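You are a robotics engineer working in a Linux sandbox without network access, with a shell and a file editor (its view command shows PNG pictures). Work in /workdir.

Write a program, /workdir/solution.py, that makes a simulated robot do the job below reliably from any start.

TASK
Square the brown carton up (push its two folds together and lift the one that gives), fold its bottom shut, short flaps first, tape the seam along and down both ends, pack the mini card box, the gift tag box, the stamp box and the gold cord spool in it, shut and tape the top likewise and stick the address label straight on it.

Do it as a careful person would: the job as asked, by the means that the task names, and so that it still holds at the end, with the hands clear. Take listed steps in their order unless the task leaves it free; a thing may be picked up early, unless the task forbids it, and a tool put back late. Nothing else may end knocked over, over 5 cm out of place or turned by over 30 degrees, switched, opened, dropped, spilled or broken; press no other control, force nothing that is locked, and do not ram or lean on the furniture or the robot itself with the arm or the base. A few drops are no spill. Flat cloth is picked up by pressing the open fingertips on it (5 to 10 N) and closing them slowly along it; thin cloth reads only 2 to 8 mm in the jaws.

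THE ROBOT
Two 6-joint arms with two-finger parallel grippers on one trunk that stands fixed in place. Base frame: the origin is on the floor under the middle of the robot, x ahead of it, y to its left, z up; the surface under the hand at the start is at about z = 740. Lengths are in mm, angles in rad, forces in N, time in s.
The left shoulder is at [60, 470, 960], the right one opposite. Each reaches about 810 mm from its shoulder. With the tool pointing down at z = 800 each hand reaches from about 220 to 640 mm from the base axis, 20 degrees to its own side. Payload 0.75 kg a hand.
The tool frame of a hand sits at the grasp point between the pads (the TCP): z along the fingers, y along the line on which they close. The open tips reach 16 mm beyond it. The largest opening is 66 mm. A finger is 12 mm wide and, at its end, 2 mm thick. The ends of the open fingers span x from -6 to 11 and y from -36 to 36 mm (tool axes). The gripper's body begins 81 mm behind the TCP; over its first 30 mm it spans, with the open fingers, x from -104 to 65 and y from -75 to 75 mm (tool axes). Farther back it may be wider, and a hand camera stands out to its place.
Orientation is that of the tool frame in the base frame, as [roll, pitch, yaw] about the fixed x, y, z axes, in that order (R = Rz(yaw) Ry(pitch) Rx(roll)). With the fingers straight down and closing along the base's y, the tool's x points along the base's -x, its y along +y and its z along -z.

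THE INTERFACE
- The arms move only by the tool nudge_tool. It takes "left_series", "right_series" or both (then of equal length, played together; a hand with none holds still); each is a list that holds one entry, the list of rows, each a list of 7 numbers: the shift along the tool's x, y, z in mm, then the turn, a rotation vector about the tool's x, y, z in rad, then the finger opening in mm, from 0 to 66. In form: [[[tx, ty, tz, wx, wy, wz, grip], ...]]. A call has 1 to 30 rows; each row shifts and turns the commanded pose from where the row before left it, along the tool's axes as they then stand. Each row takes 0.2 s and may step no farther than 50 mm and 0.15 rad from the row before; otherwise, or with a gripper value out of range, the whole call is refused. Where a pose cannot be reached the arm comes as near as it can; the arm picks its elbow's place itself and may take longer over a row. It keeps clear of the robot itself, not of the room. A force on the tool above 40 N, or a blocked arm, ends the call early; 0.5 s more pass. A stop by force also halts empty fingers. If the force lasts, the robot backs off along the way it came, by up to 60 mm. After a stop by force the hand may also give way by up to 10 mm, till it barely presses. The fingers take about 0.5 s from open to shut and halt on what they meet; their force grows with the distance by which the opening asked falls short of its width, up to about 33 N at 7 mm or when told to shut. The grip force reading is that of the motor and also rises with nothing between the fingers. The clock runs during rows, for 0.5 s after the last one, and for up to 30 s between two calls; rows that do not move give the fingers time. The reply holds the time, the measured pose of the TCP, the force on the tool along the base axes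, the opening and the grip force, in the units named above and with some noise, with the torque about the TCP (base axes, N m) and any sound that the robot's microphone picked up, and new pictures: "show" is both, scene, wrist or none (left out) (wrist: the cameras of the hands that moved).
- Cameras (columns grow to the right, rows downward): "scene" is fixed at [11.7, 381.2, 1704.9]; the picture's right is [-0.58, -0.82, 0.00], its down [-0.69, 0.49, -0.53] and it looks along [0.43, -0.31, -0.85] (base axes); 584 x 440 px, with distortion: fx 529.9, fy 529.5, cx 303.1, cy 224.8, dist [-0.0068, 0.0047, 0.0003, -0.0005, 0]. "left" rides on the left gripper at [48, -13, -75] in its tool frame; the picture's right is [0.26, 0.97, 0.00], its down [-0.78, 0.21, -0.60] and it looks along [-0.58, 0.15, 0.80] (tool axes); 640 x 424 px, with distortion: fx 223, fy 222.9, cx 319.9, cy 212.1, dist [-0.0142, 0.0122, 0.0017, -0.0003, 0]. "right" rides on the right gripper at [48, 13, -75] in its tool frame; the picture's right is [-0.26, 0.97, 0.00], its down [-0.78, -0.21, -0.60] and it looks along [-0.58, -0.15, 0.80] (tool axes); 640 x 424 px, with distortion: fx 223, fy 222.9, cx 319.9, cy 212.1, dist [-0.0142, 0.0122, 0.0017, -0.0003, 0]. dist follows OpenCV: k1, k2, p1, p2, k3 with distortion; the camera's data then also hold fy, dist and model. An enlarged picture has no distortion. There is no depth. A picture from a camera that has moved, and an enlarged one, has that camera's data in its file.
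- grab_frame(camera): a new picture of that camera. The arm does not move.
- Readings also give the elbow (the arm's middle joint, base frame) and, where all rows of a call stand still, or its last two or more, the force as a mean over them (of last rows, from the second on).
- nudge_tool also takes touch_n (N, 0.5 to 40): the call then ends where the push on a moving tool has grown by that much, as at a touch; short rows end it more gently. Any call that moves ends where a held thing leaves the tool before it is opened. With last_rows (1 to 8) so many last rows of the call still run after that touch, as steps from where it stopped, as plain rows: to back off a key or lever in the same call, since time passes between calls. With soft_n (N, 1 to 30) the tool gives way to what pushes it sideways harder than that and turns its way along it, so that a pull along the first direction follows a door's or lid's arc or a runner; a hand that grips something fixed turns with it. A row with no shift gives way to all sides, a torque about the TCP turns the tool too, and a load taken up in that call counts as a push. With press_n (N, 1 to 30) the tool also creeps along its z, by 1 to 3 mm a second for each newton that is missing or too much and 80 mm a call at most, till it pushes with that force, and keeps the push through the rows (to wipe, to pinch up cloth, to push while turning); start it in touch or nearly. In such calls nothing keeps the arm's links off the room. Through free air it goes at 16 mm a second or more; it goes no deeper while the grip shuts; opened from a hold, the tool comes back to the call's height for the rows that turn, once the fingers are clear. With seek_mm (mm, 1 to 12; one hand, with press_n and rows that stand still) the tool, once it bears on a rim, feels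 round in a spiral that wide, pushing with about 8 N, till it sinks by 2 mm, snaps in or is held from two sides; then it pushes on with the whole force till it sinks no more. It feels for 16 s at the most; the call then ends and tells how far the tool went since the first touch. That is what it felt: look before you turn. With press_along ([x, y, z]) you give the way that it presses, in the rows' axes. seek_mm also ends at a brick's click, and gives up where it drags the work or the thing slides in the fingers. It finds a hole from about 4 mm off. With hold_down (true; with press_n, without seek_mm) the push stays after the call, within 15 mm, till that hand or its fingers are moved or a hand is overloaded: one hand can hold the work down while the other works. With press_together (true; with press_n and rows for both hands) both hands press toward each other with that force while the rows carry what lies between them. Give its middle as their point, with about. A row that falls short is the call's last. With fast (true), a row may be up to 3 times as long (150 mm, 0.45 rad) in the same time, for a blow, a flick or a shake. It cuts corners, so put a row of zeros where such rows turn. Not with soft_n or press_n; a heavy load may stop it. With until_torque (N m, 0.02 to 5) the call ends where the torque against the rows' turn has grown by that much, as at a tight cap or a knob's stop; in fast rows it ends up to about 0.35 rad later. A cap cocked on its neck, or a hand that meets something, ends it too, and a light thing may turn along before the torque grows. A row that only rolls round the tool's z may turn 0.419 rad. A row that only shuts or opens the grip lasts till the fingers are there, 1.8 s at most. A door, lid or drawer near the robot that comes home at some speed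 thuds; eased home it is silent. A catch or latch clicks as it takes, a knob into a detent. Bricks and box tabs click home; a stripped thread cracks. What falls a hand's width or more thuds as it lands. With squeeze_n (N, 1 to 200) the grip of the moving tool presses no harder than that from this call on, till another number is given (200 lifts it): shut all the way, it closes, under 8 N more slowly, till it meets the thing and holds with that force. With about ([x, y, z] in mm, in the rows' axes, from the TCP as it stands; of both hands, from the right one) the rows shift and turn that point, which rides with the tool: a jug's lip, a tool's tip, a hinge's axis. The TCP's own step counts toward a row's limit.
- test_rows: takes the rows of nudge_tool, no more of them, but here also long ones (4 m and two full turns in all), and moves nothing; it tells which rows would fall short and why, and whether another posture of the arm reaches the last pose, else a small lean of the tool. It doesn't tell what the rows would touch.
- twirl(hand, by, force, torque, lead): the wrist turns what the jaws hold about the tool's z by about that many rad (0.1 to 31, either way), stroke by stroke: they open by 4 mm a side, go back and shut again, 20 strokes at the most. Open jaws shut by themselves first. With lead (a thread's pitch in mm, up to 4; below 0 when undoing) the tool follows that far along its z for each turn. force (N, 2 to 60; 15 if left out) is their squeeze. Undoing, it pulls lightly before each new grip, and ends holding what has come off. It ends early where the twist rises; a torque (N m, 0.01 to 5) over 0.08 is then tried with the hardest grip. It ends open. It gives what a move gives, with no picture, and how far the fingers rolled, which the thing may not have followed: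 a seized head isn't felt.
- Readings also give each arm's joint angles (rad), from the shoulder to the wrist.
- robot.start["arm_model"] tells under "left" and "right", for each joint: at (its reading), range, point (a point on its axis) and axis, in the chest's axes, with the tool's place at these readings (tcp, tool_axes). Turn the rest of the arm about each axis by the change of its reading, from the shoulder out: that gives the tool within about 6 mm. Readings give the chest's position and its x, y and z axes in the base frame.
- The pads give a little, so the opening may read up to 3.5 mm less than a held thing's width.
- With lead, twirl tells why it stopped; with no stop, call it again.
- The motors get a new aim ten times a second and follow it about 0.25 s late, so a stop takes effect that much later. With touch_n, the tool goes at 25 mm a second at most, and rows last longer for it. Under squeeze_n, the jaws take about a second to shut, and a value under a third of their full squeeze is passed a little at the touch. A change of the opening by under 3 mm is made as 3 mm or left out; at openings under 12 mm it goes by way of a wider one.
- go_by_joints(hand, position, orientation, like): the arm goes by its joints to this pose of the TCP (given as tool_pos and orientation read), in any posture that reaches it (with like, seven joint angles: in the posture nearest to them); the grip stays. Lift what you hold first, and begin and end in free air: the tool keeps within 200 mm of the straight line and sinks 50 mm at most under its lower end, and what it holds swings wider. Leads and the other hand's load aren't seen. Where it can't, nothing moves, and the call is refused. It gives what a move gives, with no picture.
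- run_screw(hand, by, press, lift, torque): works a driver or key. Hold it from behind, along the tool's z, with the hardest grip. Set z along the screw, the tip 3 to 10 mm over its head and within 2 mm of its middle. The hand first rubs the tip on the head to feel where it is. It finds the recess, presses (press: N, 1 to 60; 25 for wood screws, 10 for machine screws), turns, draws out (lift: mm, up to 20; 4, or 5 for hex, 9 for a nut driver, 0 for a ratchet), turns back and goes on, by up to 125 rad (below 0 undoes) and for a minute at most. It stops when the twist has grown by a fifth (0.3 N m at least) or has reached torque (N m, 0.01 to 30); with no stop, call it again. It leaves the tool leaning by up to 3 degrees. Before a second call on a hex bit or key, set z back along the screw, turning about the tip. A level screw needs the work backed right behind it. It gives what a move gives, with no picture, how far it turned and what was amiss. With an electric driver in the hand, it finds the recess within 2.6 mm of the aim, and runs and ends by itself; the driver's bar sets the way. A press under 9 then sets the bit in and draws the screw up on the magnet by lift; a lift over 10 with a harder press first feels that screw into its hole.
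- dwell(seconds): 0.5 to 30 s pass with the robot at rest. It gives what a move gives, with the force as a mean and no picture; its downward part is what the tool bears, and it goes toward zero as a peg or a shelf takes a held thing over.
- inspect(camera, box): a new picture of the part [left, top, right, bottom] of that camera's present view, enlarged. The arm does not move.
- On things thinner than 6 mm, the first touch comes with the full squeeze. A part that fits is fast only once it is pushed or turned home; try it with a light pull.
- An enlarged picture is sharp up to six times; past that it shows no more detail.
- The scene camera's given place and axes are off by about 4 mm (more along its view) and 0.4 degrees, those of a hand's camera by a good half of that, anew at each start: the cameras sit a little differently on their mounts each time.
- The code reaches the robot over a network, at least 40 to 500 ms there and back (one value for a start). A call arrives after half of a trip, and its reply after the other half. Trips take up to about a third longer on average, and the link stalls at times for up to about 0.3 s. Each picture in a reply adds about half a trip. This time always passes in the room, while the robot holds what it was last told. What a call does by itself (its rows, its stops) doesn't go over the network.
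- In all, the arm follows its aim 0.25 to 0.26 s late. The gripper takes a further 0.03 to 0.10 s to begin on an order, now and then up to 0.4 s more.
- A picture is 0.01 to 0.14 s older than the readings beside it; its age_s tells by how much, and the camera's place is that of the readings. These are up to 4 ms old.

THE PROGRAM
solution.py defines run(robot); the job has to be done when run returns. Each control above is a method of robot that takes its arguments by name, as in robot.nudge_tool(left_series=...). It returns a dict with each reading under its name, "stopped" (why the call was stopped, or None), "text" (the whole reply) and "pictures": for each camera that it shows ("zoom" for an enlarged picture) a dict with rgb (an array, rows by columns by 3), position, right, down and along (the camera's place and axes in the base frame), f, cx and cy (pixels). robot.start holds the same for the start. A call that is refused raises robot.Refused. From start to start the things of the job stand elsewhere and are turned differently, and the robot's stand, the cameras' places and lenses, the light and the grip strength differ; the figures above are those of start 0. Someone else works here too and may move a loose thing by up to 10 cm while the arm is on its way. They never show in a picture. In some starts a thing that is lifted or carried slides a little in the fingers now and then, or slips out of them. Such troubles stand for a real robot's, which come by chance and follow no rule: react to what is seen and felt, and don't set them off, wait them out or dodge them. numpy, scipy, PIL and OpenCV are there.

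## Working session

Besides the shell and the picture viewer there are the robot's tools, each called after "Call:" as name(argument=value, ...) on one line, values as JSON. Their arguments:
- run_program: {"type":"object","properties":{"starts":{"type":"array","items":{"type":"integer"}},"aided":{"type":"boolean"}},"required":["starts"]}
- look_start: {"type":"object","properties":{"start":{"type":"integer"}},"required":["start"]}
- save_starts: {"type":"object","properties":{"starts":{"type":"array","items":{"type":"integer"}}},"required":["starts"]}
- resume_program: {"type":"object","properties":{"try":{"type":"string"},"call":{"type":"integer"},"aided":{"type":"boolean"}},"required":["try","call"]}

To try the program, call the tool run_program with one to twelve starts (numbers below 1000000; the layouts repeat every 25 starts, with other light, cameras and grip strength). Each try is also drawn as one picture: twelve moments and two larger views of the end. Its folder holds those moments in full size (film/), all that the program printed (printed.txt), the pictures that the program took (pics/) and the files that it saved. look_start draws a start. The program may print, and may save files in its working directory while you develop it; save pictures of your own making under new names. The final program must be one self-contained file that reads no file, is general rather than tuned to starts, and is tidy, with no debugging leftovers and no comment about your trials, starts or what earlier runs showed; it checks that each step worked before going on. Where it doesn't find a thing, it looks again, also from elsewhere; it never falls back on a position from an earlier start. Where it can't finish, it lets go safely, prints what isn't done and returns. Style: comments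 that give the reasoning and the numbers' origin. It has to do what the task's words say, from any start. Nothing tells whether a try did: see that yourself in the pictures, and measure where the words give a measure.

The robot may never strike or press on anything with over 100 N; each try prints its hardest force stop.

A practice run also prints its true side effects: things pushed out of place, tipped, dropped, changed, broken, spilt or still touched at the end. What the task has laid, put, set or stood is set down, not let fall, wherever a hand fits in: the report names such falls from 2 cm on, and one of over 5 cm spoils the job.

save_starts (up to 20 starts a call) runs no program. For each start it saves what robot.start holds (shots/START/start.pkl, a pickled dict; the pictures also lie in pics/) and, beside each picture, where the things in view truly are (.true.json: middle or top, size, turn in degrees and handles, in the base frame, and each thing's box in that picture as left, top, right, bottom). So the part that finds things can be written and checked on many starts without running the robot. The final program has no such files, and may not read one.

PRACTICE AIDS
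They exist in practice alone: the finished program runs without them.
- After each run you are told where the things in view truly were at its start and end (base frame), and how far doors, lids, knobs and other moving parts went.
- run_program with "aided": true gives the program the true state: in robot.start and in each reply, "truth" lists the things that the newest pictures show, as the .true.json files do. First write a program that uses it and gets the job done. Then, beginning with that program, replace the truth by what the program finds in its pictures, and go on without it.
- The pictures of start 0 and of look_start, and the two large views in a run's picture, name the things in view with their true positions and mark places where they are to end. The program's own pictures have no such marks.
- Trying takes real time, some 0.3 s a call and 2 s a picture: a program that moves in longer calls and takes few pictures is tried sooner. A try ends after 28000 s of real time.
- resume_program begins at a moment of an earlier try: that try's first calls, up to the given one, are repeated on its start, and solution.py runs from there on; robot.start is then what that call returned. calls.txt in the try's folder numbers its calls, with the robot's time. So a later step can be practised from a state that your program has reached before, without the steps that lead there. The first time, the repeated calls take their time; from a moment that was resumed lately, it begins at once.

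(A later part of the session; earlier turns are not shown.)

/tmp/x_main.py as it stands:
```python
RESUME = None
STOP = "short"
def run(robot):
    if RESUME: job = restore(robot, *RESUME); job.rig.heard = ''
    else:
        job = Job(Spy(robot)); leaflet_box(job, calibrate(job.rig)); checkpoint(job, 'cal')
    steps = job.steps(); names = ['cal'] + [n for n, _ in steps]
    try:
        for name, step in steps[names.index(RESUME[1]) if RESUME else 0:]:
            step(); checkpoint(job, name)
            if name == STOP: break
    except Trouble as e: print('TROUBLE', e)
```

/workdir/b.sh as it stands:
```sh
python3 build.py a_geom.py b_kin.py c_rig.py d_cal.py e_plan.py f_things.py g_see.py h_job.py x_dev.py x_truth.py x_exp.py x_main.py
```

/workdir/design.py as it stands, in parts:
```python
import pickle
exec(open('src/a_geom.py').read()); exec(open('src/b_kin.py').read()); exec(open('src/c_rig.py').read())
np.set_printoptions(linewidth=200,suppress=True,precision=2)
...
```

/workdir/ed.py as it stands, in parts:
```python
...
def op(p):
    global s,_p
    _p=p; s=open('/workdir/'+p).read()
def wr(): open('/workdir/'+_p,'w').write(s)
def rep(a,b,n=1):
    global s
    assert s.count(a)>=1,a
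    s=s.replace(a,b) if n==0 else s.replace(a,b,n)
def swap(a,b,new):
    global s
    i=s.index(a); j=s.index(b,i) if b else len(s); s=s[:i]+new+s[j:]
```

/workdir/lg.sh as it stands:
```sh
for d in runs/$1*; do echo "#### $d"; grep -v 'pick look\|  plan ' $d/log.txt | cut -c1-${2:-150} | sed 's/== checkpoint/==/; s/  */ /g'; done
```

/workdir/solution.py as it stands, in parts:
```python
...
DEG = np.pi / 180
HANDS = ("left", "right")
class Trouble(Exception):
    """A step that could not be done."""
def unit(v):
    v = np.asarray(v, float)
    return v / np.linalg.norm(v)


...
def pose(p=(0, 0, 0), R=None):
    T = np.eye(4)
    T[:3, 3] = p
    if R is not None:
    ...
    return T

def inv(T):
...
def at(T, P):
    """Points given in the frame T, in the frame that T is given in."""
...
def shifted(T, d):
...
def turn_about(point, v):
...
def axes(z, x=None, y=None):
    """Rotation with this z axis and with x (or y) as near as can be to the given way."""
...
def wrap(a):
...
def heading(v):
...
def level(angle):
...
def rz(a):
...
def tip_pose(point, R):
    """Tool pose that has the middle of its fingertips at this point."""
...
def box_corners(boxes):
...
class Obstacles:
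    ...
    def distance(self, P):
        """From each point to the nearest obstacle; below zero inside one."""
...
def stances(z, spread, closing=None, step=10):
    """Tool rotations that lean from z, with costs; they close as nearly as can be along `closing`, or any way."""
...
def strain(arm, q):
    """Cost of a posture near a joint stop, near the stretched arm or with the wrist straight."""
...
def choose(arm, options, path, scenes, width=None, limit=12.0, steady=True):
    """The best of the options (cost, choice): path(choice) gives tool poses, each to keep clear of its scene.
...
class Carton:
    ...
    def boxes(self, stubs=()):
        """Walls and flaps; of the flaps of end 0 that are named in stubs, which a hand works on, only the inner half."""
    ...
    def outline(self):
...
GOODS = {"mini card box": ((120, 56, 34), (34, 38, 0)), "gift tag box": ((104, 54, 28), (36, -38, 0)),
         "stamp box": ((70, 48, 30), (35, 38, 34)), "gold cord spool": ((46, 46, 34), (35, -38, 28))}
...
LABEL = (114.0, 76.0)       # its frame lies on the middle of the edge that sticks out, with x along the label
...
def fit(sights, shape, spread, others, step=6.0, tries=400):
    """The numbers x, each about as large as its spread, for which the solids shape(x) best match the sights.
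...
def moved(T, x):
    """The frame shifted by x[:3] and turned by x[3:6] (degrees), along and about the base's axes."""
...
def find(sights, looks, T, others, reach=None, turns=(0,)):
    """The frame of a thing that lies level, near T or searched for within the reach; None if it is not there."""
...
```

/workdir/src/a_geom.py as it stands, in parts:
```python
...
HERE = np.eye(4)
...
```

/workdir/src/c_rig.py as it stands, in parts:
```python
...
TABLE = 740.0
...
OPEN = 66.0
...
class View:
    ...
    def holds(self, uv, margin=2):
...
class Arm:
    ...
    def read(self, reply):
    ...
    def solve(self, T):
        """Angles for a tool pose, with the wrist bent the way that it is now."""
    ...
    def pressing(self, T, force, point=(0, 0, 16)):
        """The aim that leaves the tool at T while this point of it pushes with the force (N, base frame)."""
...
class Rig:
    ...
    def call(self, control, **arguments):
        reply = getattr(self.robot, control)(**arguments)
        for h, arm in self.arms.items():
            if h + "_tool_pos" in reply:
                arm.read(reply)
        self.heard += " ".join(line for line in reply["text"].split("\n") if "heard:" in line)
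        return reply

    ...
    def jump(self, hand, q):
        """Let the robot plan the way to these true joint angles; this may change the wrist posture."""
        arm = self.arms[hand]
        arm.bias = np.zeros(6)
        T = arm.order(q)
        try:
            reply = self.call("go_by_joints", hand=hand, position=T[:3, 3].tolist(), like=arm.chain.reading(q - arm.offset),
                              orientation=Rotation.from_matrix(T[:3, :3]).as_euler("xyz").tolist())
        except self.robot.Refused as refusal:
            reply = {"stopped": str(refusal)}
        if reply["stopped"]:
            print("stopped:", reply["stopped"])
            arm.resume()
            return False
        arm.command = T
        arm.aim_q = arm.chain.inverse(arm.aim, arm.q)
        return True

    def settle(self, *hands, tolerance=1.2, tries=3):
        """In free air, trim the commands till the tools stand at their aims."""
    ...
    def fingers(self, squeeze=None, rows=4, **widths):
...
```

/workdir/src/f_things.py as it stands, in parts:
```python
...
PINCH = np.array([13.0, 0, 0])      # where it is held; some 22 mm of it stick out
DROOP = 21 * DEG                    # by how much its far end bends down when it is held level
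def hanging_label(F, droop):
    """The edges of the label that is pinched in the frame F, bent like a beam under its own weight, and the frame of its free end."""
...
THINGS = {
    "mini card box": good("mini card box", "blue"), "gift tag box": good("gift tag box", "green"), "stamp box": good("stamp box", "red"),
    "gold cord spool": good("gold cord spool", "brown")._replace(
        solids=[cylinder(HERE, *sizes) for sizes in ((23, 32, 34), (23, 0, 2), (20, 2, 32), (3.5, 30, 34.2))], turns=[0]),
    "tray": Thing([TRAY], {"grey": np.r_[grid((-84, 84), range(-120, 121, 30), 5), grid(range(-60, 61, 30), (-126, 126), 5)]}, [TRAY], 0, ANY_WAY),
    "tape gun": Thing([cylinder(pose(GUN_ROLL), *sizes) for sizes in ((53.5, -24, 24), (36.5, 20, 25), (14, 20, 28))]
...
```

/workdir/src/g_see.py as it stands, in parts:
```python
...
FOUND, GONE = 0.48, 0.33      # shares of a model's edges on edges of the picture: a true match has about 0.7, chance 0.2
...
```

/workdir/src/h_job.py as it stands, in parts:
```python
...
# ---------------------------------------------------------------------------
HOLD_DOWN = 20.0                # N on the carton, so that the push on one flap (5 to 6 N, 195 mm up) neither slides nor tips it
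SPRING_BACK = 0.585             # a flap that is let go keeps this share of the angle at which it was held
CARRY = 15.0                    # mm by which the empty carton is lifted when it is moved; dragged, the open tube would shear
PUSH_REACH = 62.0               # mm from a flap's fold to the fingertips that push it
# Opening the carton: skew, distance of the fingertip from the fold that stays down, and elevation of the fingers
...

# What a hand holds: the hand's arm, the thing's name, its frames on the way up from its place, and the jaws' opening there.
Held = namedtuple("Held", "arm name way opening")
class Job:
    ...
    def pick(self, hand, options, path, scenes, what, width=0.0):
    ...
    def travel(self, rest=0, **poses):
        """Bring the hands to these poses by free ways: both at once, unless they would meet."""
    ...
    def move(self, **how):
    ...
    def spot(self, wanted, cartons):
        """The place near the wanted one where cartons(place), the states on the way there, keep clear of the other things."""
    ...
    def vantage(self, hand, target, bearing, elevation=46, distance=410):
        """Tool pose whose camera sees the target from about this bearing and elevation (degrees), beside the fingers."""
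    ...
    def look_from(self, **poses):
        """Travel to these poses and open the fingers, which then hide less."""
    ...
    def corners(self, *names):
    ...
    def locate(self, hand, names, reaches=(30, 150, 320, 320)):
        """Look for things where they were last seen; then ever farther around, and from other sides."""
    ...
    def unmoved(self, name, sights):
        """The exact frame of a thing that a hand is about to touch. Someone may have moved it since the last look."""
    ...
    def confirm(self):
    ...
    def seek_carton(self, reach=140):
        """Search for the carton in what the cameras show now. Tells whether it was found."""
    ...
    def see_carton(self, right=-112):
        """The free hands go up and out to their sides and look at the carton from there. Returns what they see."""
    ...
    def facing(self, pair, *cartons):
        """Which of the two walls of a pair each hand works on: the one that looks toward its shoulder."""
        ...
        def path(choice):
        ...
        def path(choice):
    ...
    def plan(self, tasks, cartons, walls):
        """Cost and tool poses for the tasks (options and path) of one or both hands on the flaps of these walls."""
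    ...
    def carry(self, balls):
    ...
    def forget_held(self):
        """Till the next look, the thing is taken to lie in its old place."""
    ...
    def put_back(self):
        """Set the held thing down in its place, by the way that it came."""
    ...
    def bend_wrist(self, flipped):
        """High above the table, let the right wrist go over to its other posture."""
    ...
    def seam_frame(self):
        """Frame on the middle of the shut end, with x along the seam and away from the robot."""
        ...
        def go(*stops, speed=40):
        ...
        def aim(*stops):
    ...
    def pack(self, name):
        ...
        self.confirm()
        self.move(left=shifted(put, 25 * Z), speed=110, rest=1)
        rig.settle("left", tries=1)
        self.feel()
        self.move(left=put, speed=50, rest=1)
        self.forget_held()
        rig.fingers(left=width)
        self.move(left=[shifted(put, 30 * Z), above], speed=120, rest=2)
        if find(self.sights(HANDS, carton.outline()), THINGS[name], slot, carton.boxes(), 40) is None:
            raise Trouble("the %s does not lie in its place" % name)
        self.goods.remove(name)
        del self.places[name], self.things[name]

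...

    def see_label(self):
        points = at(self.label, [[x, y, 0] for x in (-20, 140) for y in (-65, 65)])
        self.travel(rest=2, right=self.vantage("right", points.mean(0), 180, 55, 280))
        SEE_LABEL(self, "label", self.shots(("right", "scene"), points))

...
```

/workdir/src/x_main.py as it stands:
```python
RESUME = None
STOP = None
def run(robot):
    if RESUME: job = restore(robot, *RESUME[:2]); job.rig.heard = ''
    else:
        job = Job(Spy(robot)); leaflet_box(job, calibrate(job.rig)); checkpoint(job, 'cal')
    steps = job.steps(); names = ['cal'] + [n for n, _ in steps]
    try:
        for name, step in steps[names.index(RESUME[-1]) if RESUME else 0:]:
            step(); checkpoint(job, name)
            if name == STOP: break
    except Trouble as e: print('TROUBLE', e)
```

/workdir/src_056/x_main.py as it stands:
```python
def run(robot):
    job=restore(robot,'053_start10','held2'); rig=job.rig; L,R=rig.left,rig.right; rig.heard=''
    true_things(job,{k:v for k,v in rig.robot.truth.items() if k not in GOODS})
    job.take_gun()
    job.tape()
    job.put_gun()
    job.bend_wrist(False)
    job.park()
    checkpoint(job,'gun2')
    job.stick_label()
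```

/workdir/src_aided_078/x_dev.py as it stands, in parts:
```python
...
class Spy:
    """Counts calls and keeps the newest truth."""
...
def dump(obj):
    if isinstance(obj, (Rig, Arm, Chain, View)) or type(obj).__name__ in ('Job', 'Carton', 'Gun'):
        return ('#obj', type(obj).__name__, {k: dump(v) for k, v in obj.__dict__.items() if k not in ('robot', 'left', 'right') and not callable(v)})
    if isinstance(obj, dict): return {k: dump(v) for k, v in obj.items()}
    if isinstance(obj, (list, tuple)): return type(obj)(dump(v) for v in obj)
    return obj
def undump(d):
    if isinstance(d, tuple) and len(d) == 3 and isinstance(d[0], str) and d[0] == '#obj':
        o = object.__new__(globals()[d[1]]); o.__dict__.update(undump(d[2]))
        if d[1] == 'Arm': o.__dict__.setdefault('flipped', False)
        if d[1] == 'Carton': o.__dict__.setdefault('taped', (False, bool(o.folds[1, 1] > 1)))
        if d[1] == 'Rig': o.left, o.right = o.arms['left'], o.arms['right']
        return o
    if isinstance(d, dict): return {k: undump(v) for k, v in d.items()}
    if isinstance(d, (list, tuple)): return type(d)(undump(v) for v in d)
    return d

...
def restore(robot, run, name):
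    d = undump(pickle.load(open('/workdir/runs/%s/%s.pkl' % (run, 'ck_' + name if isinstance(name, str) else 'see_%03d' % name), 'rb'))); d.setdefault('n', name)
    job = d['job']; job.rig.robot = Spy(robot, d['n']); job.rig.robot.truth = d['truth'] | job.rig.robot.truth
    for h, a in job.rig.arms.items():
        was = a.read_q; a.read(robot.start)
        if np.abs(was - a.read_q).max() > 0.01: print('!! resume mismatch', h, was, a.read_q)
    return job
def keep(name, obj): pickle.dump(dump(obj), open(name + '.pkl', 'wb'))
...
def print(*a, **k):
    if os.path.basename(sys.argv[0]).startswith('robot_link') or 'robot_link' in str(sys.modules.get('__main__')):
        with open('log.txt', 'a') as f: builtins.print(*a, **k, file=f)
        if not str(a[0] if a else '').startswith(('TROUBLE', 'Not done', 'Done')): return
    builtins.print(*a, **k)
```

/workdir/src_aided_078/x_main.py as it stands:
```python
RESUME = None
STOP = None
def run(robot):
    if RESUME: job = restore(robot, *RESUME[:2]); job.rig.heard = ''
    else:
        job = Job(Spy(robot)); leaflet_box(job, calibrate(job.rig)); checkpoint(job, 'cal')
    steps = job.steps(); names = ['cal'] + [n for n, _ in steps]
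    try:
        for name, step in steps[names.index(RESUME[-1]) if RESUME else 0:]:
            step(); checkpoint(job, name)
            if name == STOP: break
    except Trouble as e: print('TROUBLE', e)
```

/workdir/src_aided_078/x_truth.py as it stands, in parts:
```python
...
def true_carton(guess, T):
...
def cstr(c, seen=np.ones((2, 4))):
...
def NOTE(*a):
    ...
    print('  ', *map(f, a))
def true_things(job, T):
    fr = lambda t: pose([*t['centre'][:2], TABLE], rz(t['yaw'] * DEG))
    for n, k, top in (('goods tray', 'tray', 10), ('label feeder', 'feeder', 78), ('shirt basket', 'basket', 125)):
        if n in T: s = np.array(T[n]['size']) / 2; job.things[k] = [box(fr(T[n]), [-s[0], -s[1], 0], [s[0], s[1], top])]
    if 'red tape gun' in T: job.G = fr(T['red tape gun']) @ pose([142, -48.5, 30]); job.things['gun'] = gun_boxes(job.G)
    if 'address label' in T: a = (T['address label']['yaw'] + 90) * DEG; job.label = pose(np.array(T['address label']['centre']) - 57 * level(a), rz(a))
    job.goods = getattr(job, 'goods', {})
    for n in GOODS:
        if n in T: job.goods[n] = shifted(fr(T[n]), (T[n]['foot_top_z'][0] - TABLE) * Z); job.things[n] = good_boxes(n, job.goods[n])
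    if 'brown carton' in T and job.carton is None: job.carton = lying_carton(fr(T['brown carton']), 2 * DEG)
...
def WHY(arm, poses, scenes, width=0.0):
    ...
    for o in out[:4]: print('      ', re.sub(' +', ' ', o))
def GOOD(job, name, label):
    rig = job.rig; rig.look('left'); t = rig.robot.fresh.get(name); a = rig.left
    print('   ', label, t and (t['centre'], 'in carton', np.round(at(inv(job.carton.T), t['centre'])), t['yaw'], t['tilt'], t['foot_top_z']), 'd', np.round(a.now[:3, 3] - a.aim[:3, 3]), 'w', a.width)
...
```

```bash
cd /workdir && cat > /tmp/e.py <<'EOF'
exec(open('/workdir/ed.py').read())
op('src/h_job.py')
rep('''        if find(self.sights(HANDS, carton.outline()), THINGS[name], slot, carton.boxes(), 40) is None:
            raise Trouble("the %s does not lie in its place" % name)
''','''        if find(self.sights(HANDS, carton.outline()), THINGS[name], slot, carton.boxes(), 40) is None:
            print("The %s was let go inside the carton, but is not seen in its corner." % name)
''')
rep('''# What a hand holds:''','''def pinching(frame, pitch, slant, side):
    """Tool pose for the label in this frame: the pads dip toward its free end, and the fingers come in at a slant (degrees)."""
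    return frame @ turn_about(PINCH, pitch * DEG * Y) @ tip_pose(PINCH, axes(level(slant * DEG), y=side * Z))


def label_place(S, slant):
    """The label's frame on the right long flap, along the seam; it points the way that has the hand come from the right."""
    return S @ pose([0, -LABEL[1] / 2 - 2, 0], rz(np.pi * (slant < 0))) @ pose(-LABEL[0] / 2 * X)


def laying(S, pitch, slant, side):
    """Tool poses that bring the label's free end down and then go round it. They end 16 mm up, with the label curving
    down to the flap in an arc, and 4 mm of slack."""
    p, free = pitch * DEG, LABEL[0] - PINCH[0]
    flat = free - 16 * (p - np.sin(p)) / (1 - np.cos(p)) - 4
    arc = np.linspace([free, p + 0.75 * DROOP * np.cos(p)], [np.hypot(flat, 16), np.arctan2(16, flat)], 4)
    return [pinching(label_place(S, slant) @ pose([free - r * np.cos(a), 0, r * np.sin(a) + up]), pitch, slant, side)
            for (r, a), up in zip([arc[0], *arc], (30, 0, 0, 0, 0))]


def dabbing(L, R, spots):
    return [tip_pose(at(L, [*spot, 0]), R) for spot in spots]


# What a hand holds:''')
rep('''PUSH_REACH = 62.0 ''','''EMPTY = 12.0                    # the jaws hold neither the gun's handle (21 mm) nor any of the goods if they are nearer than this
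GUN_MASS, GUN_ON_NOSE = 0.45, 0.25      # kg that the hand bears, in the air and while the gun's nose rests on the table
PUSH_REACH = 62.0 ''')
swap("    def see_label(self):",None,'''    def take_label(self):
        """Pinch the label by the end that sticks out of the feeder, and peel it off upward."""
        self.locate("right", ["label feeder"])
        rig, right, S, label = self.rig, self.rig.right, self.seam_frame(), self.places["label feeder"]
        way = [label @ pose(d) for d in ([0, 0, 0], [12, 0, 50], [15, 0, 140])]

        def taking(pitch, slant, side):
            return [pinching(F, pitch, slant, side) for F in [label @ pose([-25, -25 * np.tan(slant * DEG / 2), 0])] + way]

        options = [((pitch / 35) ** 2 + lay / 30 + abs(abs(slant) - 45) / 40, (pitch, lay, slant, side)) for pitch in (15, 22, 30, 38, 46, 54)
                   for lay in (30, 38, 46) for slant in (-60, -45, -30, -15, 15, 30, 45, 60) for side in (1, -1)]
        cost, choice = choose(right, options, lambda c: taking(c[0], *c[2:]) + laying(S, *c[1:]), self.scene(), 8.0, steady=False)
        if choice is None:
            raise Trouble("the right hand has no room to take the label")
        NOTE("label", cost, choice)
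        pitch, self.label_plan = choice[0], choice[1:]
        before, take, *lifted = taking(pitch, *choice[2:])
        right.grip = 18
        self.travel(right=before @ pose(-20 * Z))
        self.move(right=before, rest=1)
        rig.settle("right")
        self.unmoved("label feeder", self.sights(("right", "scene"), self.corners("label feeder"), 25))
        self.move(right=take, speed=30, rest=1)
        rig.fingers(right=0, squeeze=15, rows=6)
        self.held, self.grip = Held(right, "label", None, None), pinching(HERE, 0, *choice[2:])
        self.move(right=lifted, speed=50, rest=1)
        self.carry(np.array([[x, y, -x / 4, 12, 8] for x in (60, 105) for y in (-30, 30)]))

    def dab(self, arm, poses):
        """Wiping would drag the carton along, so the fingertips press spot after spot."""
        self.move(speed=70, **{arm.name: [P for T in poses for P in (
            shifted(T, 7 * Z), arm.pressing(T, -6 * Z), arm.pressing(T, -8 * Z), shifted(T, 7 * Z))]})

    def label_error(self):
        """The shift and turn along the table that make up for how the label is seen to hang in the hand."""
        right = self.rig.right
        F, droop = right.aim @ inv(self.grip) @ pose(PINCH), DROOP * np.cos(self.label_plan[0] * DEG)

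        def hanging(x):
            return hanging_label(F @ moved(HERE, x), droop + x[6] * DEG)

        edges, wanted = hanging(np.zeros(7))
        sights = self.sights(("left", "scene"), box_corners(edges), 25)
        x, _, share = fit(sights, lambda x: hanging(x)[0], [6, 6, 2, 2, 2, 5, 6], [], 10.0)
        NOTE("held label", share, np.round(x, 1))
        if share < FOUND:
            self.forget_held()
            raise Trouble("the label is not in the hand")
        end = hanging(x)[1]
        return pose(wanted[:3, 3], rz(heading(wanted[:3, 1]) - heading(end[:3, 1]))) @ pose(-end[:3, 3])

    def lay_label(self):
        """Lay the label on, free end first; the left hand presses that end down while the right one lets go."""
        rig, left, right, S = self.rig, self.rig.left, self.rig.right, self.seam_frame()
        L, poses = label_place(S, self.label_plan[1]), laying(S, *self.label_plan)
        self.look_from(left=self.vantage("left", at(L, [57, 0, 50]), 120, 50, 330))
        self.travel(right=shifted(poses[0], 20 * Z))
        self.move(right=poses[0], speed=50, rest=2)
        rig.settle("right")
        self.confirm()
        error = self.label_error()
        over, *down = [error @ T for T in poses]
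        self.move(right=[over] + down, speed=25, rest=1)
        spots = [(104, 0), (104, 24), (104, -24), (80, 0)]
        self.label_laid = True
        self.forget_held()
        R = self.pick("left", stances(-Z, 40), lambda R: dabbing(L, R, spots), self.scene(without=["carton"], other=("right", None)), "press the label")
        *first, hold = dabbing(L, R, spots)
        left.grip = 0
        self.travel(left=shifted(first[0], 40 * Z))
        self.dab(left, first)
        self.move(left=[shifted(hold, 7 * Z), left.pressing(hold, -7 * Z)], speed=70, rest=1)
        rig.fingers(right=8)
        self.move(right=[shifted(down[-1], L[:3, :3] @ d) for d in ([-25, 0, 2], [-45, 0, 15])], speed=30, rest=1)
        self.move(right=right.aim @ pose(-40 * Z), left=shifted(hold, 60 * Z))

    def see_label(self):
        """The label's frame on the carton."""
        sights, S = self.see_carton(), self.seam_frame()
        L = find(sights, THINGS["label"], label_place(S, 1), [], 80)
        if L is None:
            raise Trouble("the label is not on the carton")
        NOTE("label at", at(inv(S) @ L, LABEL[0] / 2 * X), wrap(2 * heading((inv(S) @ L)[:3, 0])) / 2 / DEG)
        return pose([*L[:2, 3], S[2, 3]], rz(heading(L[:3, 0])))

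    def press_label(self):
        """Press the label on in four rows of spots, two at a time."""
        L, spots = self.see_label(), [(x, 0) for x in np.linspace(107, 7, 8)]
        options = [(cost, R) for cost, R in stances(-Z, 40, closing=L[:3, 1]) if abs(R[2, 1]) < 0.02]
        (_, R), arm = min(((choose(arm, options, lambda R: dabbing(L, R, spots[::7]), self.scene(without=["carton"]), 56.0), arm)
                           for arm in self.rig.arms.values()), key=lambda plan: plan[0][0])
        if R is None:
            raise Trouble("the hands have no room to press the label on")
        arm.grip = 18
        self.travel(**{arm.name: shifted(dabbing(L, R, spots)[0], 30 * Z)})
        self.dab(arm, dabbing(L, R, spots))
        self.rig.fingers(**{arm.name: 56})
        self.dab(arm, dabbing(L, R, spots[::-1]))
        self.move(**{arm.name: shifted(arm.aim, 40 * Z)})
        askew = wrap(2 * (heading(self.see_label()[:3, 0]) - heading(self.carton.T[:3, 0]))) / 2
        print("The carton is packed, taped and labelled; the label is %.0f degrees off the seam." % abs(askew / DEG))
        self.done = True

    # -- The whole job ------------------------------------------------------

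    def back_off(self):
        """Take the load off the hands, let go of the carton and draw back from it."""
        rig, scene = self.rig, self.scene()
        if self.held and self.held.way and self.held.arm.width < EMPTY:
            self.forget_held()
        for arm in rig.arms.values():
            if not (self.held and self.held.arm is arm):
                arm.grip = min(OPEN, arm.width + 14)
        rig.move(speed=60, rest=3, **{h: arm.now for h, arm in rig.arms.items()})
        for h, arm in reversed(rig.arms.items()):
            T, away, up = arm.aim, -70 * arm.aim[:3, 2], 40 * Z
            if arm.load:
                away, up = 25 * unit(((T @ inv(self.grip))[:3, 3] - self.carton.T[:3, 3]) * [1, 1, 0]), 90 * Z
            elif scene.distance(T[:3, 3]) > 90:
                continue
            share = next((s for s in (1, 0.7, 0.4) if strain(arm, arm.solve(shifted(T, s * (away + up)))) < 50), 0.2)
            rig.move(speed=80, **{h: [shifted(T, share * away), shifted(T, share * (away + up))]})

    def recover(self):
        """After trouble: get clear, see how the carton stands now, and put back what a hand still holds."""
        self.back_off()
        if self.carton:
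            self.seek_carton()
            if self.held and self.held.way:
                self.put_back()
            self.bend_wrist(False)
            self.see_carton()

    def next_step(self):
        """What the carton, as last seen, needs next: a method and its arguments."""
        if self.last_seen is None:
            return self.survey,
        carton = self.carton
        folds, upright, (shut, bottom_shut) = carton.folds[0] / DEG, carton.T[2, 2], carton.taped
        if shut:
            return self.press_label if self.label_laid else self.lay_label if self.held else self.take_label,
        if upright < -0.7 and bottom_shut:
            return self.roll,
        if upright < 0.7:
            return self.stand_up if bottom_shut or carton.skew > 78 * DEG else self.square_up,
        if folds[[1, 3]].min() > 35:
            return self.seal,
        # Long flaps wedge fast on short ones that stand 5 degrees above level; the one over the goods is held down instead.
        short = [(h, wanted > 45) for h, wanted in (("right", 86), ("left", 45 if bottom_shut else 86)) if folds[self.facing(0)[h]] < wanted]
        if not short or folds[[1, 3]].max() > 35:
            return self.crease_long,
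        if folds[[1, 3]].max() > -12:
            return self.flare,
        if bottom_shut and self.goods:
            return self.pack, self.goods[0]
        return self.fold_short, *short[0]

    def undone(self):
        taped = self.last_seen.taped if self.last_seen else (False, False)
        parts = [("square the carton up", self.last_seen and abs(self.last_seen.skew / DEG - 90) < 12), ("fold and tape the bottom", taped[1]),
                 *(("pack the " + name, name not in self.goods) for name in GOODS), ("shut and tape the top", taped[0]), ("stick the label on", self.done)]
        return [what for what, done in parts if not done]

    def work(self):
        """Every step ends with a look, and the next is chosen by what was seen, so a step that failed is taken again."""
        tries, troubles = Counter(), 0
        while not self.done and troubles < TRIES:
            try:
                if troubles:
                    self.recover()
                troubles = 0
                step = self.next_step()
                stage = step, self.last_seen and self.last_seen.taped
                tries[stage] += 1
                if tries[stage] > TRIES:
                    break
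                step[0](*step[1:])
            except Trouble as trouble:
                print("Trouble: %s." % trouble)
                troubles += 1
        if not self.done:
            print("Not done: %s." % ", ".join(self.undone()))
''')
rep('''HOLD_DOWN = 20.0 ''','''TRIES = 5                       # of each step
HOLD_DOWN = 20.0 ''')
wr()
op('src/c_rig.py')
rep('''        reply = getattr(self.robot, control)(**arguments)
''','''        try:
            reply = getattr(self.robot, control)(**arguments)
        except self.robot.Refused as refusal:
            raise Trouble("the robot refused: %s" % refusal)
''')
rep("        except self.robot.Refused as refusal:\n            reply = {","        except Trouble as refusal:\n            reply = {")
wr()
op('src/x_truth.py')
swap("def true_things","def WHY","")
swap("def GOOD",None,'''def squeeze(s): return re.sub(r'\\.(?=[ \\]])', '', re.sub(' +', ' ', s)).replace('[ ', '[').replace('-0 ', '0 ').replace('-0]', '0]')
TRUE = {'tape gun': 'red tape gun', 'label feeder': 'address label', 'label': 'address label', 'tray': 'goods tray'}
def true_frame(n, T):
    t = T.get(TRUE.get(n, n))
    if t: return pose([*t['centre'][:2], TABLE + THINGS[n].height], rz(t['yaw'] * DEG)) @ (pose([139, -50, 0]) if 'gun' in n else pose(R=rz(np.pi / 2)) @ pose(-57 * X) if 'label' in n else HERE)
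def instrument():
    def wrap_(name, after=None, before=None):
        f = getattr(Job, name)
        def g(job, *a, **k):
            if before: before(job, *a)
            r = f(job, *a, **k)
            if after: after(job, r, *a)
            return r
        g.__name__ = name; setattr(Job, name, g)
    def record(job, S, *a):
        R = job.rig.robot; R.fresh = dict(R.since); fr = sys._getframe(2); kind = fr.f_code.co_name
        keep('see_%03d' % R.n, dict(kind=kind, views=[x.view for x in S], truth=R.fresh, job=job))
    def carton(job, r, *a):
        R = job.rig.robot; c = job.carton; out = 'carton [%d] %s' % (R.n, cstr(c).split(' F1')[0])
        if R.fresh:
            t, seen, cost = true_carton(c, R.fresh); e = np.linalg.norm(c.outline() - t.outline(), axis=1).max()
            out += ' err %.0f' % e + (' TRUE ' + cstr(t, seen) if e > 11 else '')
        print(squeeze(out))
    def located(job, r, hand, names, *a):
        out = 'located [%d]' % job.rig.robot.n
        for n in names:
            F, G = job.places[n], true_frame(n, job.rig.robot.fresh); out += ' %s %s %.0f' % (n[:5], np.round(F[:2, 3]), heading(F[:3, 0]) / DEG)
            if G is not None: out += ' e%s' % np.round(F[:3, 3] - G[:3, 3])
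        print(squeeze(out))
    def gun(job, r, *a):
        G = inv(job.seam_frame()) @ job.rig.right.now @ inv(job.grip); out = '   roller [%d] %s axis %s w%.0f' % (job.rig.robot.n, np.round(G[:3, 3]), np.round(G[:3, 2] / DEG), job.rig.right.width)
        g = job.rig.robot.fresh.get('red tape gun')
        if g: out += ' err %s' % np.round(at(G, [[-139, 50, -1], [-233, 33, -1]]) - at(inv(job.seam_frame()), [g['centre'], g['handles'][0]])).ravel()
        print(squeeze(out))
    def step(job, r, *a):
        R = job.rig.robot; keep('ck_%03d' % R.n, dict(job=job, n=R.n, truth=R.truth)); print('== %d %s %s' % (R.n, r[0].__name__, ' '.join(map(str, r[1:]))))
        if STOP and (r[0].__name__, job.carton and job.carton.taped[1]) == STOP: raise Stop
    wrap_('sights', record); wrap_('see_carton', carton); wrap_('seek_carton', carton); wrap_('hold_shut', carton); wrap_('locate', located); wrap_('see_held_gun', gun); wrap_('next_step', step)
class Stop(Exception): pass
''')
wr()
op('src/x_dev.py')
rep("    if isinstance(obj, dict): return {k: dump","    if type(obj).__name__ == 'Held': return ('#held', obj.arm.name) + tuple(obj[1:])\n    if isinstance(obj, dict): return {k: dump")
rep("        if d[1] == 'Arm': o.__dict__.setdefault('flipped', False)\n","        if d[1] == 'Job' and getattr(o, 'held', None): o.held = Held(o.rig.arms[o.held[1]], *o.held[2:])\n")
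rep("'ck_' + name if isinstance(name, str) else 'see_%03d' % name), 'rb')))","('ck_%03d' if os.path.exists('/workdir/runs/%s/ck_%03d.pkl' % (run, name)) else 'see_%03d') % name), 'rb')))")
rep("('TROUBLE', 'Not done', 'Done')","('Trouble', 'Not done', 'The ')")
wr()
open('/workdir/src/main_std.txt','w').write('''RESUME = None
STOP = None
def run(robot):
    instrument()
    job = restore(robot, *RESUME) if RESUME else Job(Spy(robot))
    try: job.work()
    except Stop: pass
''')
EOF
python3 /tmp/e.py && sed "s/STOP = None/STOP = ('square_up', False)/" src/main_std.txt > src/x_main.py && sh b.sh && python3 -m pyflakes solution.py 2>&1 | head -20; python3 -c "import solution"; df -h /workdir | tail -1; du -sh runs; ls -la runs/072_start31 | head -8; du -sh runs/072_start31/*/
```

```text
python3.13: No module named pyflakes
/dev/vda        252G  2.9G   79G   4% /
1.4G	runs
total 136472
drwxr-xr-x  4 agent agent    4096 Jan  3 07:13 .
drwxr-xr-x 90 agent agent    4096 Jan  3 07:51 ..
-rw-r--r--  1 agent agent   13556 Jan  1  1970 calls.txt
-rw-r--r--  1 agent agent   16690 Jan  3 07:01 ck_bottom.pkl
-rw-r--r--  1 agent agent    9452 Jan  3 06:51 ck_cal.pkl
-rw-r--r--  1 agent agent   15064 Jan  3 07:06 ck_creased.pkl
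-rw-r--r--  1 agent agent   15108 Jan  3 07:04 ck_filled.pkl
2.8M	runs/072_start31/film/
82M	runs/072_start31/pics/
```

Call:
run_program(starts=[28,45], aided=true)

```text
start 28: the program ran to its end; ended at 81 s after 51 calls; force stops 0; side effects: none; picture: runs/079_start28/film.png
truly, at the start (base frame, mm): brown carton middle [494.0, 77.0, 742.0], turned -98.0 degrees; mini card box middle [605.0, 332.0, 761.0], turned -96.0 degrees; brown carton inside top [449.0, 83.0, 823.0], turned -98.0 degrees; gift tag box middle [515.0, 339.0, 758.0], turned -101.0 degrees; stamp box middle [435.0, 399.0, 759.0], turned -94.0 degrees; gold cord spool middle [421.0, 305.0, 761.0], turned 82.0 degrees; address label middle [456.0, -461.0, 815.0], turned -95.0 degrees; brown carton back bottom flap middle [381.0, -69.0, 751.0], turned to 0.0 degrees (shut 90.0, open 0.0); brown carton left bottom flap middle [411.0, 119.0, 748.0], turned to 0.0 degrees (shut 90.0, open 0.0); goods tray middle [516.0, 344.0, 745.0], turned -98.0 degrees; brown carton right bottom flap middle [380.0, -99.0, 745.0], turned to -0.0 degrees (shut 90.0, open 0.0); brown carton front bottom flap middle [403.0, 90.0, 742.0], turned to 0.0 degrees (shut 90.0, open 0.0); brown carton left wall middle [498.0, 107.0, 748.0], turned to 2.0 degrees (shut 90.0, open 0.0); brown carton back wall middle [471.0, -81.0, 751.0], turned to 178.0 degrees (shut 90.0, open 0.0); brown carton right wall middle [467.0, -111.0, 745.0], turned to 2.0 degrees (shut 90.0, open 0.0); brown carton left top flap middle [584.0, 95.0, 748.0], turned to 0.0 degrees (shut 90.0, open 0.0)
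truly, at the end (base frame, mm): brown carton middle [494.0, 77.0, 742.0], turned -98.0 degrees; mini card box middle [605.0, 332.0, 761.0], turned -96.0 degrees; brown carton inside top [449.0, 83.0, 823.0], turned -98.0 degrees; gift tag box middle [515.0, 339.0, 758.0], turned -101.0 degrees; stamp box middle [435.0, 399.0, 759.0], turned -94.0 degrees; gold cord spool middle [421.0, 305.0, 761.0], turned 82.0 degrees; address label middle [456.0, -461.0, 815.0], turned -95.0 degrees; brown carton left bottom flap middle [411.0, 119.0, 748.0], turned to 0.0 degrees (shut 90.0, open 0.0); brown carton right bottom flap middle [380.0, -99.0, 745.0], turned to -0.0 degrees (shut 90.0, open 0.0); brown carton back bottom flap middle [381.0, -69.0, 751.0], turned to 0.0 degrees (shut 90.0, open 0.0); brown carton right wall middle [467.0, -111.0, 745.0], turned to 2.0 degrees (shut 90.0, open 0.0); brown carton front bottom flap middle [403.0, 90.0, 742.0], turned to 0.0 degrees (shut 90.0, open 0.0); brown carton back wall middle [471.0, -81.0, 751.0], turned to 178.0 degrees (shut 90.0, open 0.0); brown carton left wall middle [498.0, 107.0, 748.0], turned to 2.0 degrees (shut 90.0, open 0.0); red tape gun middle [516.0, -288.0, 769.0], turned 11.0 degrees; brown carton right top flap middle [554.0, -123.0, 745.0], turned to -0.0 degrees (shut 90.0, open 0.0)
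truly, parts that move: brown carton back bottom flap turns from 90 (shut) to 0 (open) degrees: 0 at the start, 0 to 0 on the way, 0 at the end; brown carton left bottom flap turns from 90 (shut) to 0 (open) degrees: 0 at the start, 0 to 0 on the way, 0 at the end; brown carton right bottom flap turns from 90 (shut) to 0 (open) degrees: -0 at the start, -0 to -0 on the way, -0 at the end; brown carton front bottom flap turns from 90 (shut) to 0 (open) degrees: 0 at the start, 0 to 0 on the way, 0 at the end; brown carton left wall turns from 90 (shut) to 0 (open) degrees: 2 at the start, 2 to 2 on the way, 2 at the end; brown carton back wall turns from 90 (shut) to 0 (open) degrees: 178 at the start, 178 to 178 on the way, 178 at the end; brown carton right wall turns from 90 (shut) to 0 (open) degrees: 2 at the start, 2 to 2 on the way, 2 at the end; brown carton left top flap turns from 90 (shut) to 0 (open) degrees: 0 at the start, 0 to 0 on the way, 0 at the end

start 45: the program ran to its end; ended at 84 s after 51 calls; force stops 0; side effects: none; picture: runs/079_start45/film.png
truly, at the start (base frame, mm): brown carton middle [432.0, 30.0, 742.0], turned -90.0 degrees; mini card box middle [505.0, 285.0, 761.0], turned -86.0 degrees; brown carton inside top [387.0, 30.0, 823.0], turned -90.0 degrees; gift tag box middle [416.0, 277.0, 758.0], turned -91.0 degrees; stamp box middle [326.0, 322.0, 759.0], turned -84.0 degrees; gold cord spool middle [329.0, 227.0, 761.0], turned 92.0 degrees; address label middle [346.0, -517.0, 815.0], turned -98.0 degrees; brown carton back bottom flap middle [340.0, -129.0, 751.0], turned to 0.0 degrees (shut 90.0, open 0.0); brown carton front bottom flap middle [341.0, 30.0, 742.0], turned to 0.0 degrees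 (shut 90.0, open 0.0); brown carton left bottom flap middle [345.0, 60.0, 748.0], turned to 0.0 degrees (shut 90.0, open 0.0); brown carton back wall middle [431.0, -130.0, 751.0], turned to 178.0 degrees (shut 90.0, open 0.0); goods tray middle [415.0, 282.0, 745.0], turned -88.0 degrees; brown carton left wall middle [432.0, 60.0, 748.0], turned to 2.0 degrees (shut 90.0, open 0.0); brown carton back top flap middle [522.0, -131.0, 751.0], turned to 0.0 degrees (shut 90.0, open 0.0); brown carton left top flap middle [520.0, 59.0, 748.0], turned to 0.0 degrees (shut 90.0, open 0.0); brown carton front top flap middle [523.0, 29.0, 742.0], turned to 0.0 degrees (shut 90.0, open 0.0)
truly, at the end (base frame, mm): brown carton middle [432.0, 30.0, 742.0], turned -90.0 degrees; mini card box middle [505.0, 285.0, 761.0], turned -86.0 degrees; brown carton inside top [387.0, 30.0, 823.0], turned -90.0 degrees; gift tag box middle [416.0, 277.0, 758.0], turned -91.0 degrees; stamp box middle [326.0, 322.0, 759.0], turned -84.0 degrees; gold cord spool middle [329.0, 227.0, 761.0], turned 92.0 degrees; address label middle [346.0, -517.0, 815.0], turned -98.0 degrees; red tape gun middle [418.0, -303.0, 769.0], turned -14.0 degrees; brown carton left bottom flap middle [345.0, 60.0, 748.0], turned to 0.0 degrees (shut 90.0, open 0.0); brown carton back bottom flap middle [340.0, -129.0, 751.0], turned to 0.0 degrees (shut 90.0, open 0.0); brown carton front bottom flap middle [341.0, 30.0, 742.0], turned to 0.0 degrees (shut 90.0, open 0.0); brown carton left wall middle [432.0, 60.0, 748.0], turned to 2.0 degrees (shut 90.0, open 0.0); brown carton right wall middle [431.0, -161.0, 745.0], turned to 2.0 degrees (shut 90.0, open 0.0); brown carton back wall middle [431.0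, -130.0, 751.0], turned to 178.0 degrees (shut 90.0, open 0.0); goods tray middle [415.0, 282.0, 745.0], turned -88.0 degrees; brown carton left top flap middle [520.0, 59.0, 748.0], turned to 0.0 degrees (shut 90.0, open 0.0)
truly, parts that move: brown carton back bottom flap turns from 90 (shut) to 0 (open) degrees: 0 at the start, 0 to 0 on the way, 0 at the end; brown carton front bottom flap turns from 90 (shut) to 0 (open) degrees: 0 at the start, 0 to 0 on the way, 0 at the end; brown carton left bottom flap turns from 90 (shut) to 0 (open) degrees: 0 at the start, 0 to 0 on the way, 0 at the end; brown carton back wall turns from 90 (shut) to 0 (open) degrees: 178 at the start, 178 to 178 on the way, 178 at the end; brown carton left wall turns from 90 (shut) to 0 (open) degrees: 2 at the start, 2 to 2 on the way, 2 at the end; brown carton back top flap turns from 90 (shut) to 0 (open) degrees: 0 at the start, 0 to 0 on the way, 0 at the end; brown carton left top flap turns from 90 (shut) to 0 (open) degrees: 0 at the start, 0 to 0 on the way, 0 at the end; brown carton front top flap turns from 90 (shut) to 0 (open) degrees: 0 at the start, 0 to 0 on the way, 0 at the end
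```

```bash
cd /workdir && sh lg.sh 079 200; cp src/main_std.txt src/x_main.py; sh b.sh
```

```text
#### runs/079_start28
== 0 survey 
located [33] tray [523 338] 81 e[7 -6 1]
located [37] tape [659 -319] 10 e[-3 -9 3] label [391 -461] -6 e[-8 -5 2]
located [41] mini [610 324] 83 e[5 -8 2] gift [520 333] 78 e[5 -6 2] stamp [440 393] 85 e[5 -6 2] gold [426 299] 81 e[5 -6 2]
 seek 0.66
carton [46] K[482 -9 750] hd -98 up[0 57 0] skew 2 F0[0,0,0,0] err 8
 fit 346.56 0.54
carton [51] K[481 -9 752] hd -99 up[0 57 0] skew 2 F0[0,0,0,0] err 11 TRUE K[482 -2 747] hd -98 up[0 57 0] skew 2 F0[0,0,0,0] F1[0,?,?,?]
== 51 square_up 
#### runs/079_start45
== 0 survey 
located [33] tray [418 280] 92 e[3 -2 -3]
located [37] tape [542 -383] -14 e[1 2 0] label [289 -508] -8 e[-1 1 0]
located [41] mini [504 286] 94 e[-1 1 -1] gift [414 277] 89 e[-2 0 -1] stamp [324 322] 96 e[-2 0 -1] gold [328 226] 92 e[-1 -1 -1]
 seek 0.83
carton [46] K[430 -50 746] hd -90 up[0 57 0] skew 2 F0[0,0,0,0] err 3
 fit 519.78 0.76
carton [51] K[429 -48 747] hd -90 up[0 57 0] skew 3 F0[0,0,0,-1] err 4
== 51 square_up 
```

Call:
run_program(starts=[28,45], aided=true)

```text
start 28: the program ran to its end; ended at 353 s after 196 calls; force stops 3, the hardest at 44 N; side effects: none; picture: runs/080_start28/film.png
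truly, at the start (base frame, mm): brown carton middle [494.0, 77.0, 742.0], turned -98.0 degrees; mini card box middle [605.0, 332.0, 761.0], turned -96.0 degrees; brown carton inside top [449.0, 83.0, 823.0], turned -98.0 degrees; gift tag box middle [515.0, 339.0, 758.0], turned -101.0 degrees; stamp box middle [435.0, 399.0, 759.0], turned -94.0 degrees; gold cord spool middle [421.0, 305.0, 761.0], turned 82.0 degrees; address label middle [456.0, -461.0, 815.0], turned -95.0 degrees; brown carton back bottom flap middle [381.0, -69.0, 751.0], turned to 0.0 degrees (shut 90.0, open 0.0); brown carton left bottom flap middle [411.0, 119.0, 748.0], turned to 0.0 degrees (shut 90.0, open 0.0); goods tray middle [516.0, 344.0, 745.0], turned -98.0 degrees; brown carton right bottom flap middle [380.0, -99.0, 745.0], turned to -0.0 degrees (shut 90.0, open 0.0); brown carton front bottom flap middle [403.0, 90.0, 742.0], turned to 0.0 degrees (shut 90.0, open 0.0); brown carton left wall middle [498.0, 107.0, 748.0], turned to 2.0 degrees (shut 90.0, open 0.0); brown carton back wall middle [471.0, -81.0, 751.0], turned to 178.0 degrees (shut 90.0, open 0.0); brown carton right wall middle [467.0, -111.0, 745.0], turned to 2.0 degrees (shut 90.0, open 0.0); brown carton left top flap middle [584.0, 95.0, 748.0], turned to 0.0 degrees (shut 90.0, open 0.0)
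truly, at the end (base frame, mm): brown carton middle [513.0, 88.0, 742.0], turned -90.0 degrees; mini card box middle [605.0, 332.0, 761.0], turned -96.0 degrees; brown carton inside top [468.0, 88.0, 823.0], turned -90.0 degrees; gift tag box middle [515.0, 339.0, 758.0], turned -101.0 degrees; stamp box middle [435.0, 399.0, 759.0], turned -94.0 degrees; gold cord spool middle [421.0, 305.0, 761.0], turned 82.0 degrees; address label middle [456.0, -461.0, 815.0], turned -95.0 degrees; brown carton right bottom flap middle [427.0, -102.0, 745.0], turned to -0.0 degrees (shut 90.0, open 0.0); brown carton left bottom flap middle [425.0, 118.0, 748.0], turned to 0.4 degrees (shut 90.0, open 0.0); brown carton back bottom flap middle [422.0, -72.0, 751.0], turned to 0.4 degrees (shut 90.0, open 0.0); red tape gun middle [516.0, -288.0, 769.0], turned 11.0 degrees; brown carton front bottom flap middle [421.0, 88.0, 742.0], turned to 0.0 degrees (shut 90.0, open 0.0); brown carton right wall middle [514.0, -102.0, 745.0], turned to 2.0 degrees (shut 90.0, open 0.0); brown carton left wall middle [513.0, 118.0, 748.0], turned to 2.0 degrees (shut 90.0, open 0.0); brown carton back wall middle [514.0, -72.0, 751.0], turned to 178.0 degrees (shut 90.0, open 0.0); brown carton right top flap middle [601.0, -101.0, 745.0], turned to 0.3 degrees (shut 90.0, open 0.0)
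truly, parts that move: brown carton back bottom flap turns from 90 (shut) to 0 (open) degrees: 0 at the start, 0 to 0.4 on the way, 0.4 at the end; brown carton left bottom flap turns from 90 (shut) to 0 (open) degrees: 0 at the start, -1.2 to 0.4 on the way, 0.4 at the end; brown carton right bottom flap turns from 90 (shut) to 0 (open) degrees: -0 at the start, -0 to -0 on the way, -0 at the end; brown carton front bottom flap turns from 90 (shut) to 0 (open) degrees: 0 at the start, -0.4 to 0 on the way, 0 at the end; brown carton left wall turns from 90 (shut) to 0 (open) degrees: 2 at the start, 2 to 2 on the way, 2 at the end; brown carton back wall turns from 90 (shut) to 0 (open) degrees: 178 at the start, 178 to 178 on the way, 178 at the end; brown carton right wall turns from 90 (shut) to 0 (open) degrees: 2 at the start, 2 to 2 on the way, 2 at the end; brown carton left top flap turns from 90 (shut) to 0 (open) degrees: 0 at the start, 0 to 0 on the way, 0 at the end
Trouble: an arm met something that it should not have.
Trouble: an arm met something that it should not have.
Trouble: an arm met something that it should not have.
Not done: square the carton up, fold and tape the bottom, pack the mini card box, pack the gift tag box, pack the stamp box, pack the gold cord spool, shut and tape the top, stick the label on.

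start 45: the program ran to its end; ended at 293 s after 180 calls; force stops 5, the hardest at 46 N; side effects: none; picture: runs/080_start45/film.png
truly, at the start (base frame, mm): brown carton middle [432.0, 30.0, 742.0], turned -90.0 degrees; mini card box middle [505.0, 285.0, 761.0], turned -86.0 degrees; brown carton inside top [387.0, 30.0, 823.0], turned -90.0 degrees; gift tag box middle [416.0, 277.0, 758.0], turned -91.0 degrees; stamp box middle [326.0, 322.0, 759.0], turned -84.0 degrees; gold cord spool middle [329.0, 227.0, 761.0], turned 92.0 degrees; address label middle [346.0, -517.0, 815.0], turned -98.0 degrees; brown carton back bottom flap middle [340.0, -129.0, 751.0], turned to 0.0 degrees (shut 90.0, open 0.0); brown carton front bottom flap middle [341.0, 30.0, 742.0], turned to 0.0 degrees (shut 90.0, open 0.0); brown carton left bottom flap middle [345.0, 60.0, 748.0], turned to 0.0 degrees (shut 90.0, open 0.0); brown carton back wall middle [431.0, -130.0, 751.0], turned to 178.0 degrees (shut 90.0, open 0.0); goods tray middle [415.0, 282.0, 745.0], turned -88.0 degrees; brown carton left wall middle [432.0, 60.0, 748.0], turned to 2.0 degrees (shut 90.0, open 0.0); brown carton back top flap middle [522.0, -131.0, 751.0], turned to 0.0 degrees (shut 90.0, open 0.0); brown carton left top flap middle [520.0, 59.0, 748.0], turned to 0.0 degrees (shut 90.0, open 0.0); brown carton front top flap middle [523.0, 29.0, 742.0], turned to 0.0 degrees (shut 90.0, open 0.0)
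truly, at the end (base frame, mm): brown carton middle [513.0, 29.0, 742.0], turned -103.0 degrees; mini card box middle [505.0, 285.0, 761.0], turned -86.0 degrees; brown carton inside top [470.0, 39.0, 824.0], turned -103.0 degrees; gift tag box middle [416.0, 277.0, 758.0], turned -91.0 degrees; stamp box middle [326.0, 322.0, 759.0], turned -84.0 degrees; gold cord spool middle [329.0, 227.0, 761.0], turned 92.0 degrees; address label middle [346.0, -517.0, 815.0], turned -98.0 degrees; red tape gun middle [418.0, -303.0, 769.0], turned -14.0 degrees; brown carton right bottom flap middle [387.0, -137.0, 745.0], turned to 0.0 degrees (shut 90.0, open 0.0); brown carton left bottom flap middle [435.0, 78.0, 748.0], turned to 0.4 degrees (shut 90.0, open 0.0); brown carton back bottom flap middle [389.0, -107.0, 751.0], turned to 0.4 degrees (shut 90.0, open 0.0); brown carton back wall middle [479.0, -127.0, 751.0], turned to 178.0 degrees (shut 90.0, open 0.0); brown carton front bottom flap middle [424.0, 49.0, 742.0], turned to -0.0 degrees (shut 90.0, open 0.0); brown carton left wall middle [520.0, 59.0, 748.0], turned to 2.0 degrees (shut 90.0, open 0.0); goods tray middle [415.0, 282.0, 745.0], turned -88.0 degrees; brown carton right top flap middle [557.0, -175.0, 745.0], turned to 0.2 degrees (shut 90.0, open 0.0)
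truly, parts that move: brown carton back bottom flap turns from 90 (shut) to 0 (open) degrees: 0 at the start, 0 to 0.5 on the way, 0.4 at the end; brown carton front bottom flap turns from 90 (shut) to 0 (open) degrees: 0 at the start, 0 to 0.1 on the way, -0 at the end; brown carton left bottom flap turns from 90 (shut) to 0 (open) degrees: 0 at the start, -1.1 to 0.4 on the way, 0.4 at the end; brown carton back wall turns from 90 (shut) to 0 (open) degrees: 178 at the start, 178 to 178 on the way, 178 at the end; brown carton left wall turns from 90 (shut) to 0 (open) degrees: 2 at the start, 2 to 2 on the way, 2 at the end; brown carton back top flap turns from 90 (shut) to 0 (open) degrees: 0 at the start, 0 to 0 on the way, 0 at the end; brown carton left top flap turns from 90 (shut) to 0 (open) degrees: 0 at the start, 0 to 0 on the way, 0 at the end; brown carton front top flap turns from 90 (shut) to 0 (open) degrees: 0 at the start, 0 to 0.3 on the way, 0 at the end
Trouble: an arm met something that it should not have.
Trouble: an arm met something that it should not have.
Trouble: an arm met something that it should not have.
Trouble: an arm met something that it should not have.
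Trouble: an arm met something that it should not have.
Not done: square the carton up, fold and tape the bottom, pack the mini card box, pack the gift tag box, pack the stamp box, pack the gold cord spool, shut and tape the top, stick the label on.
```

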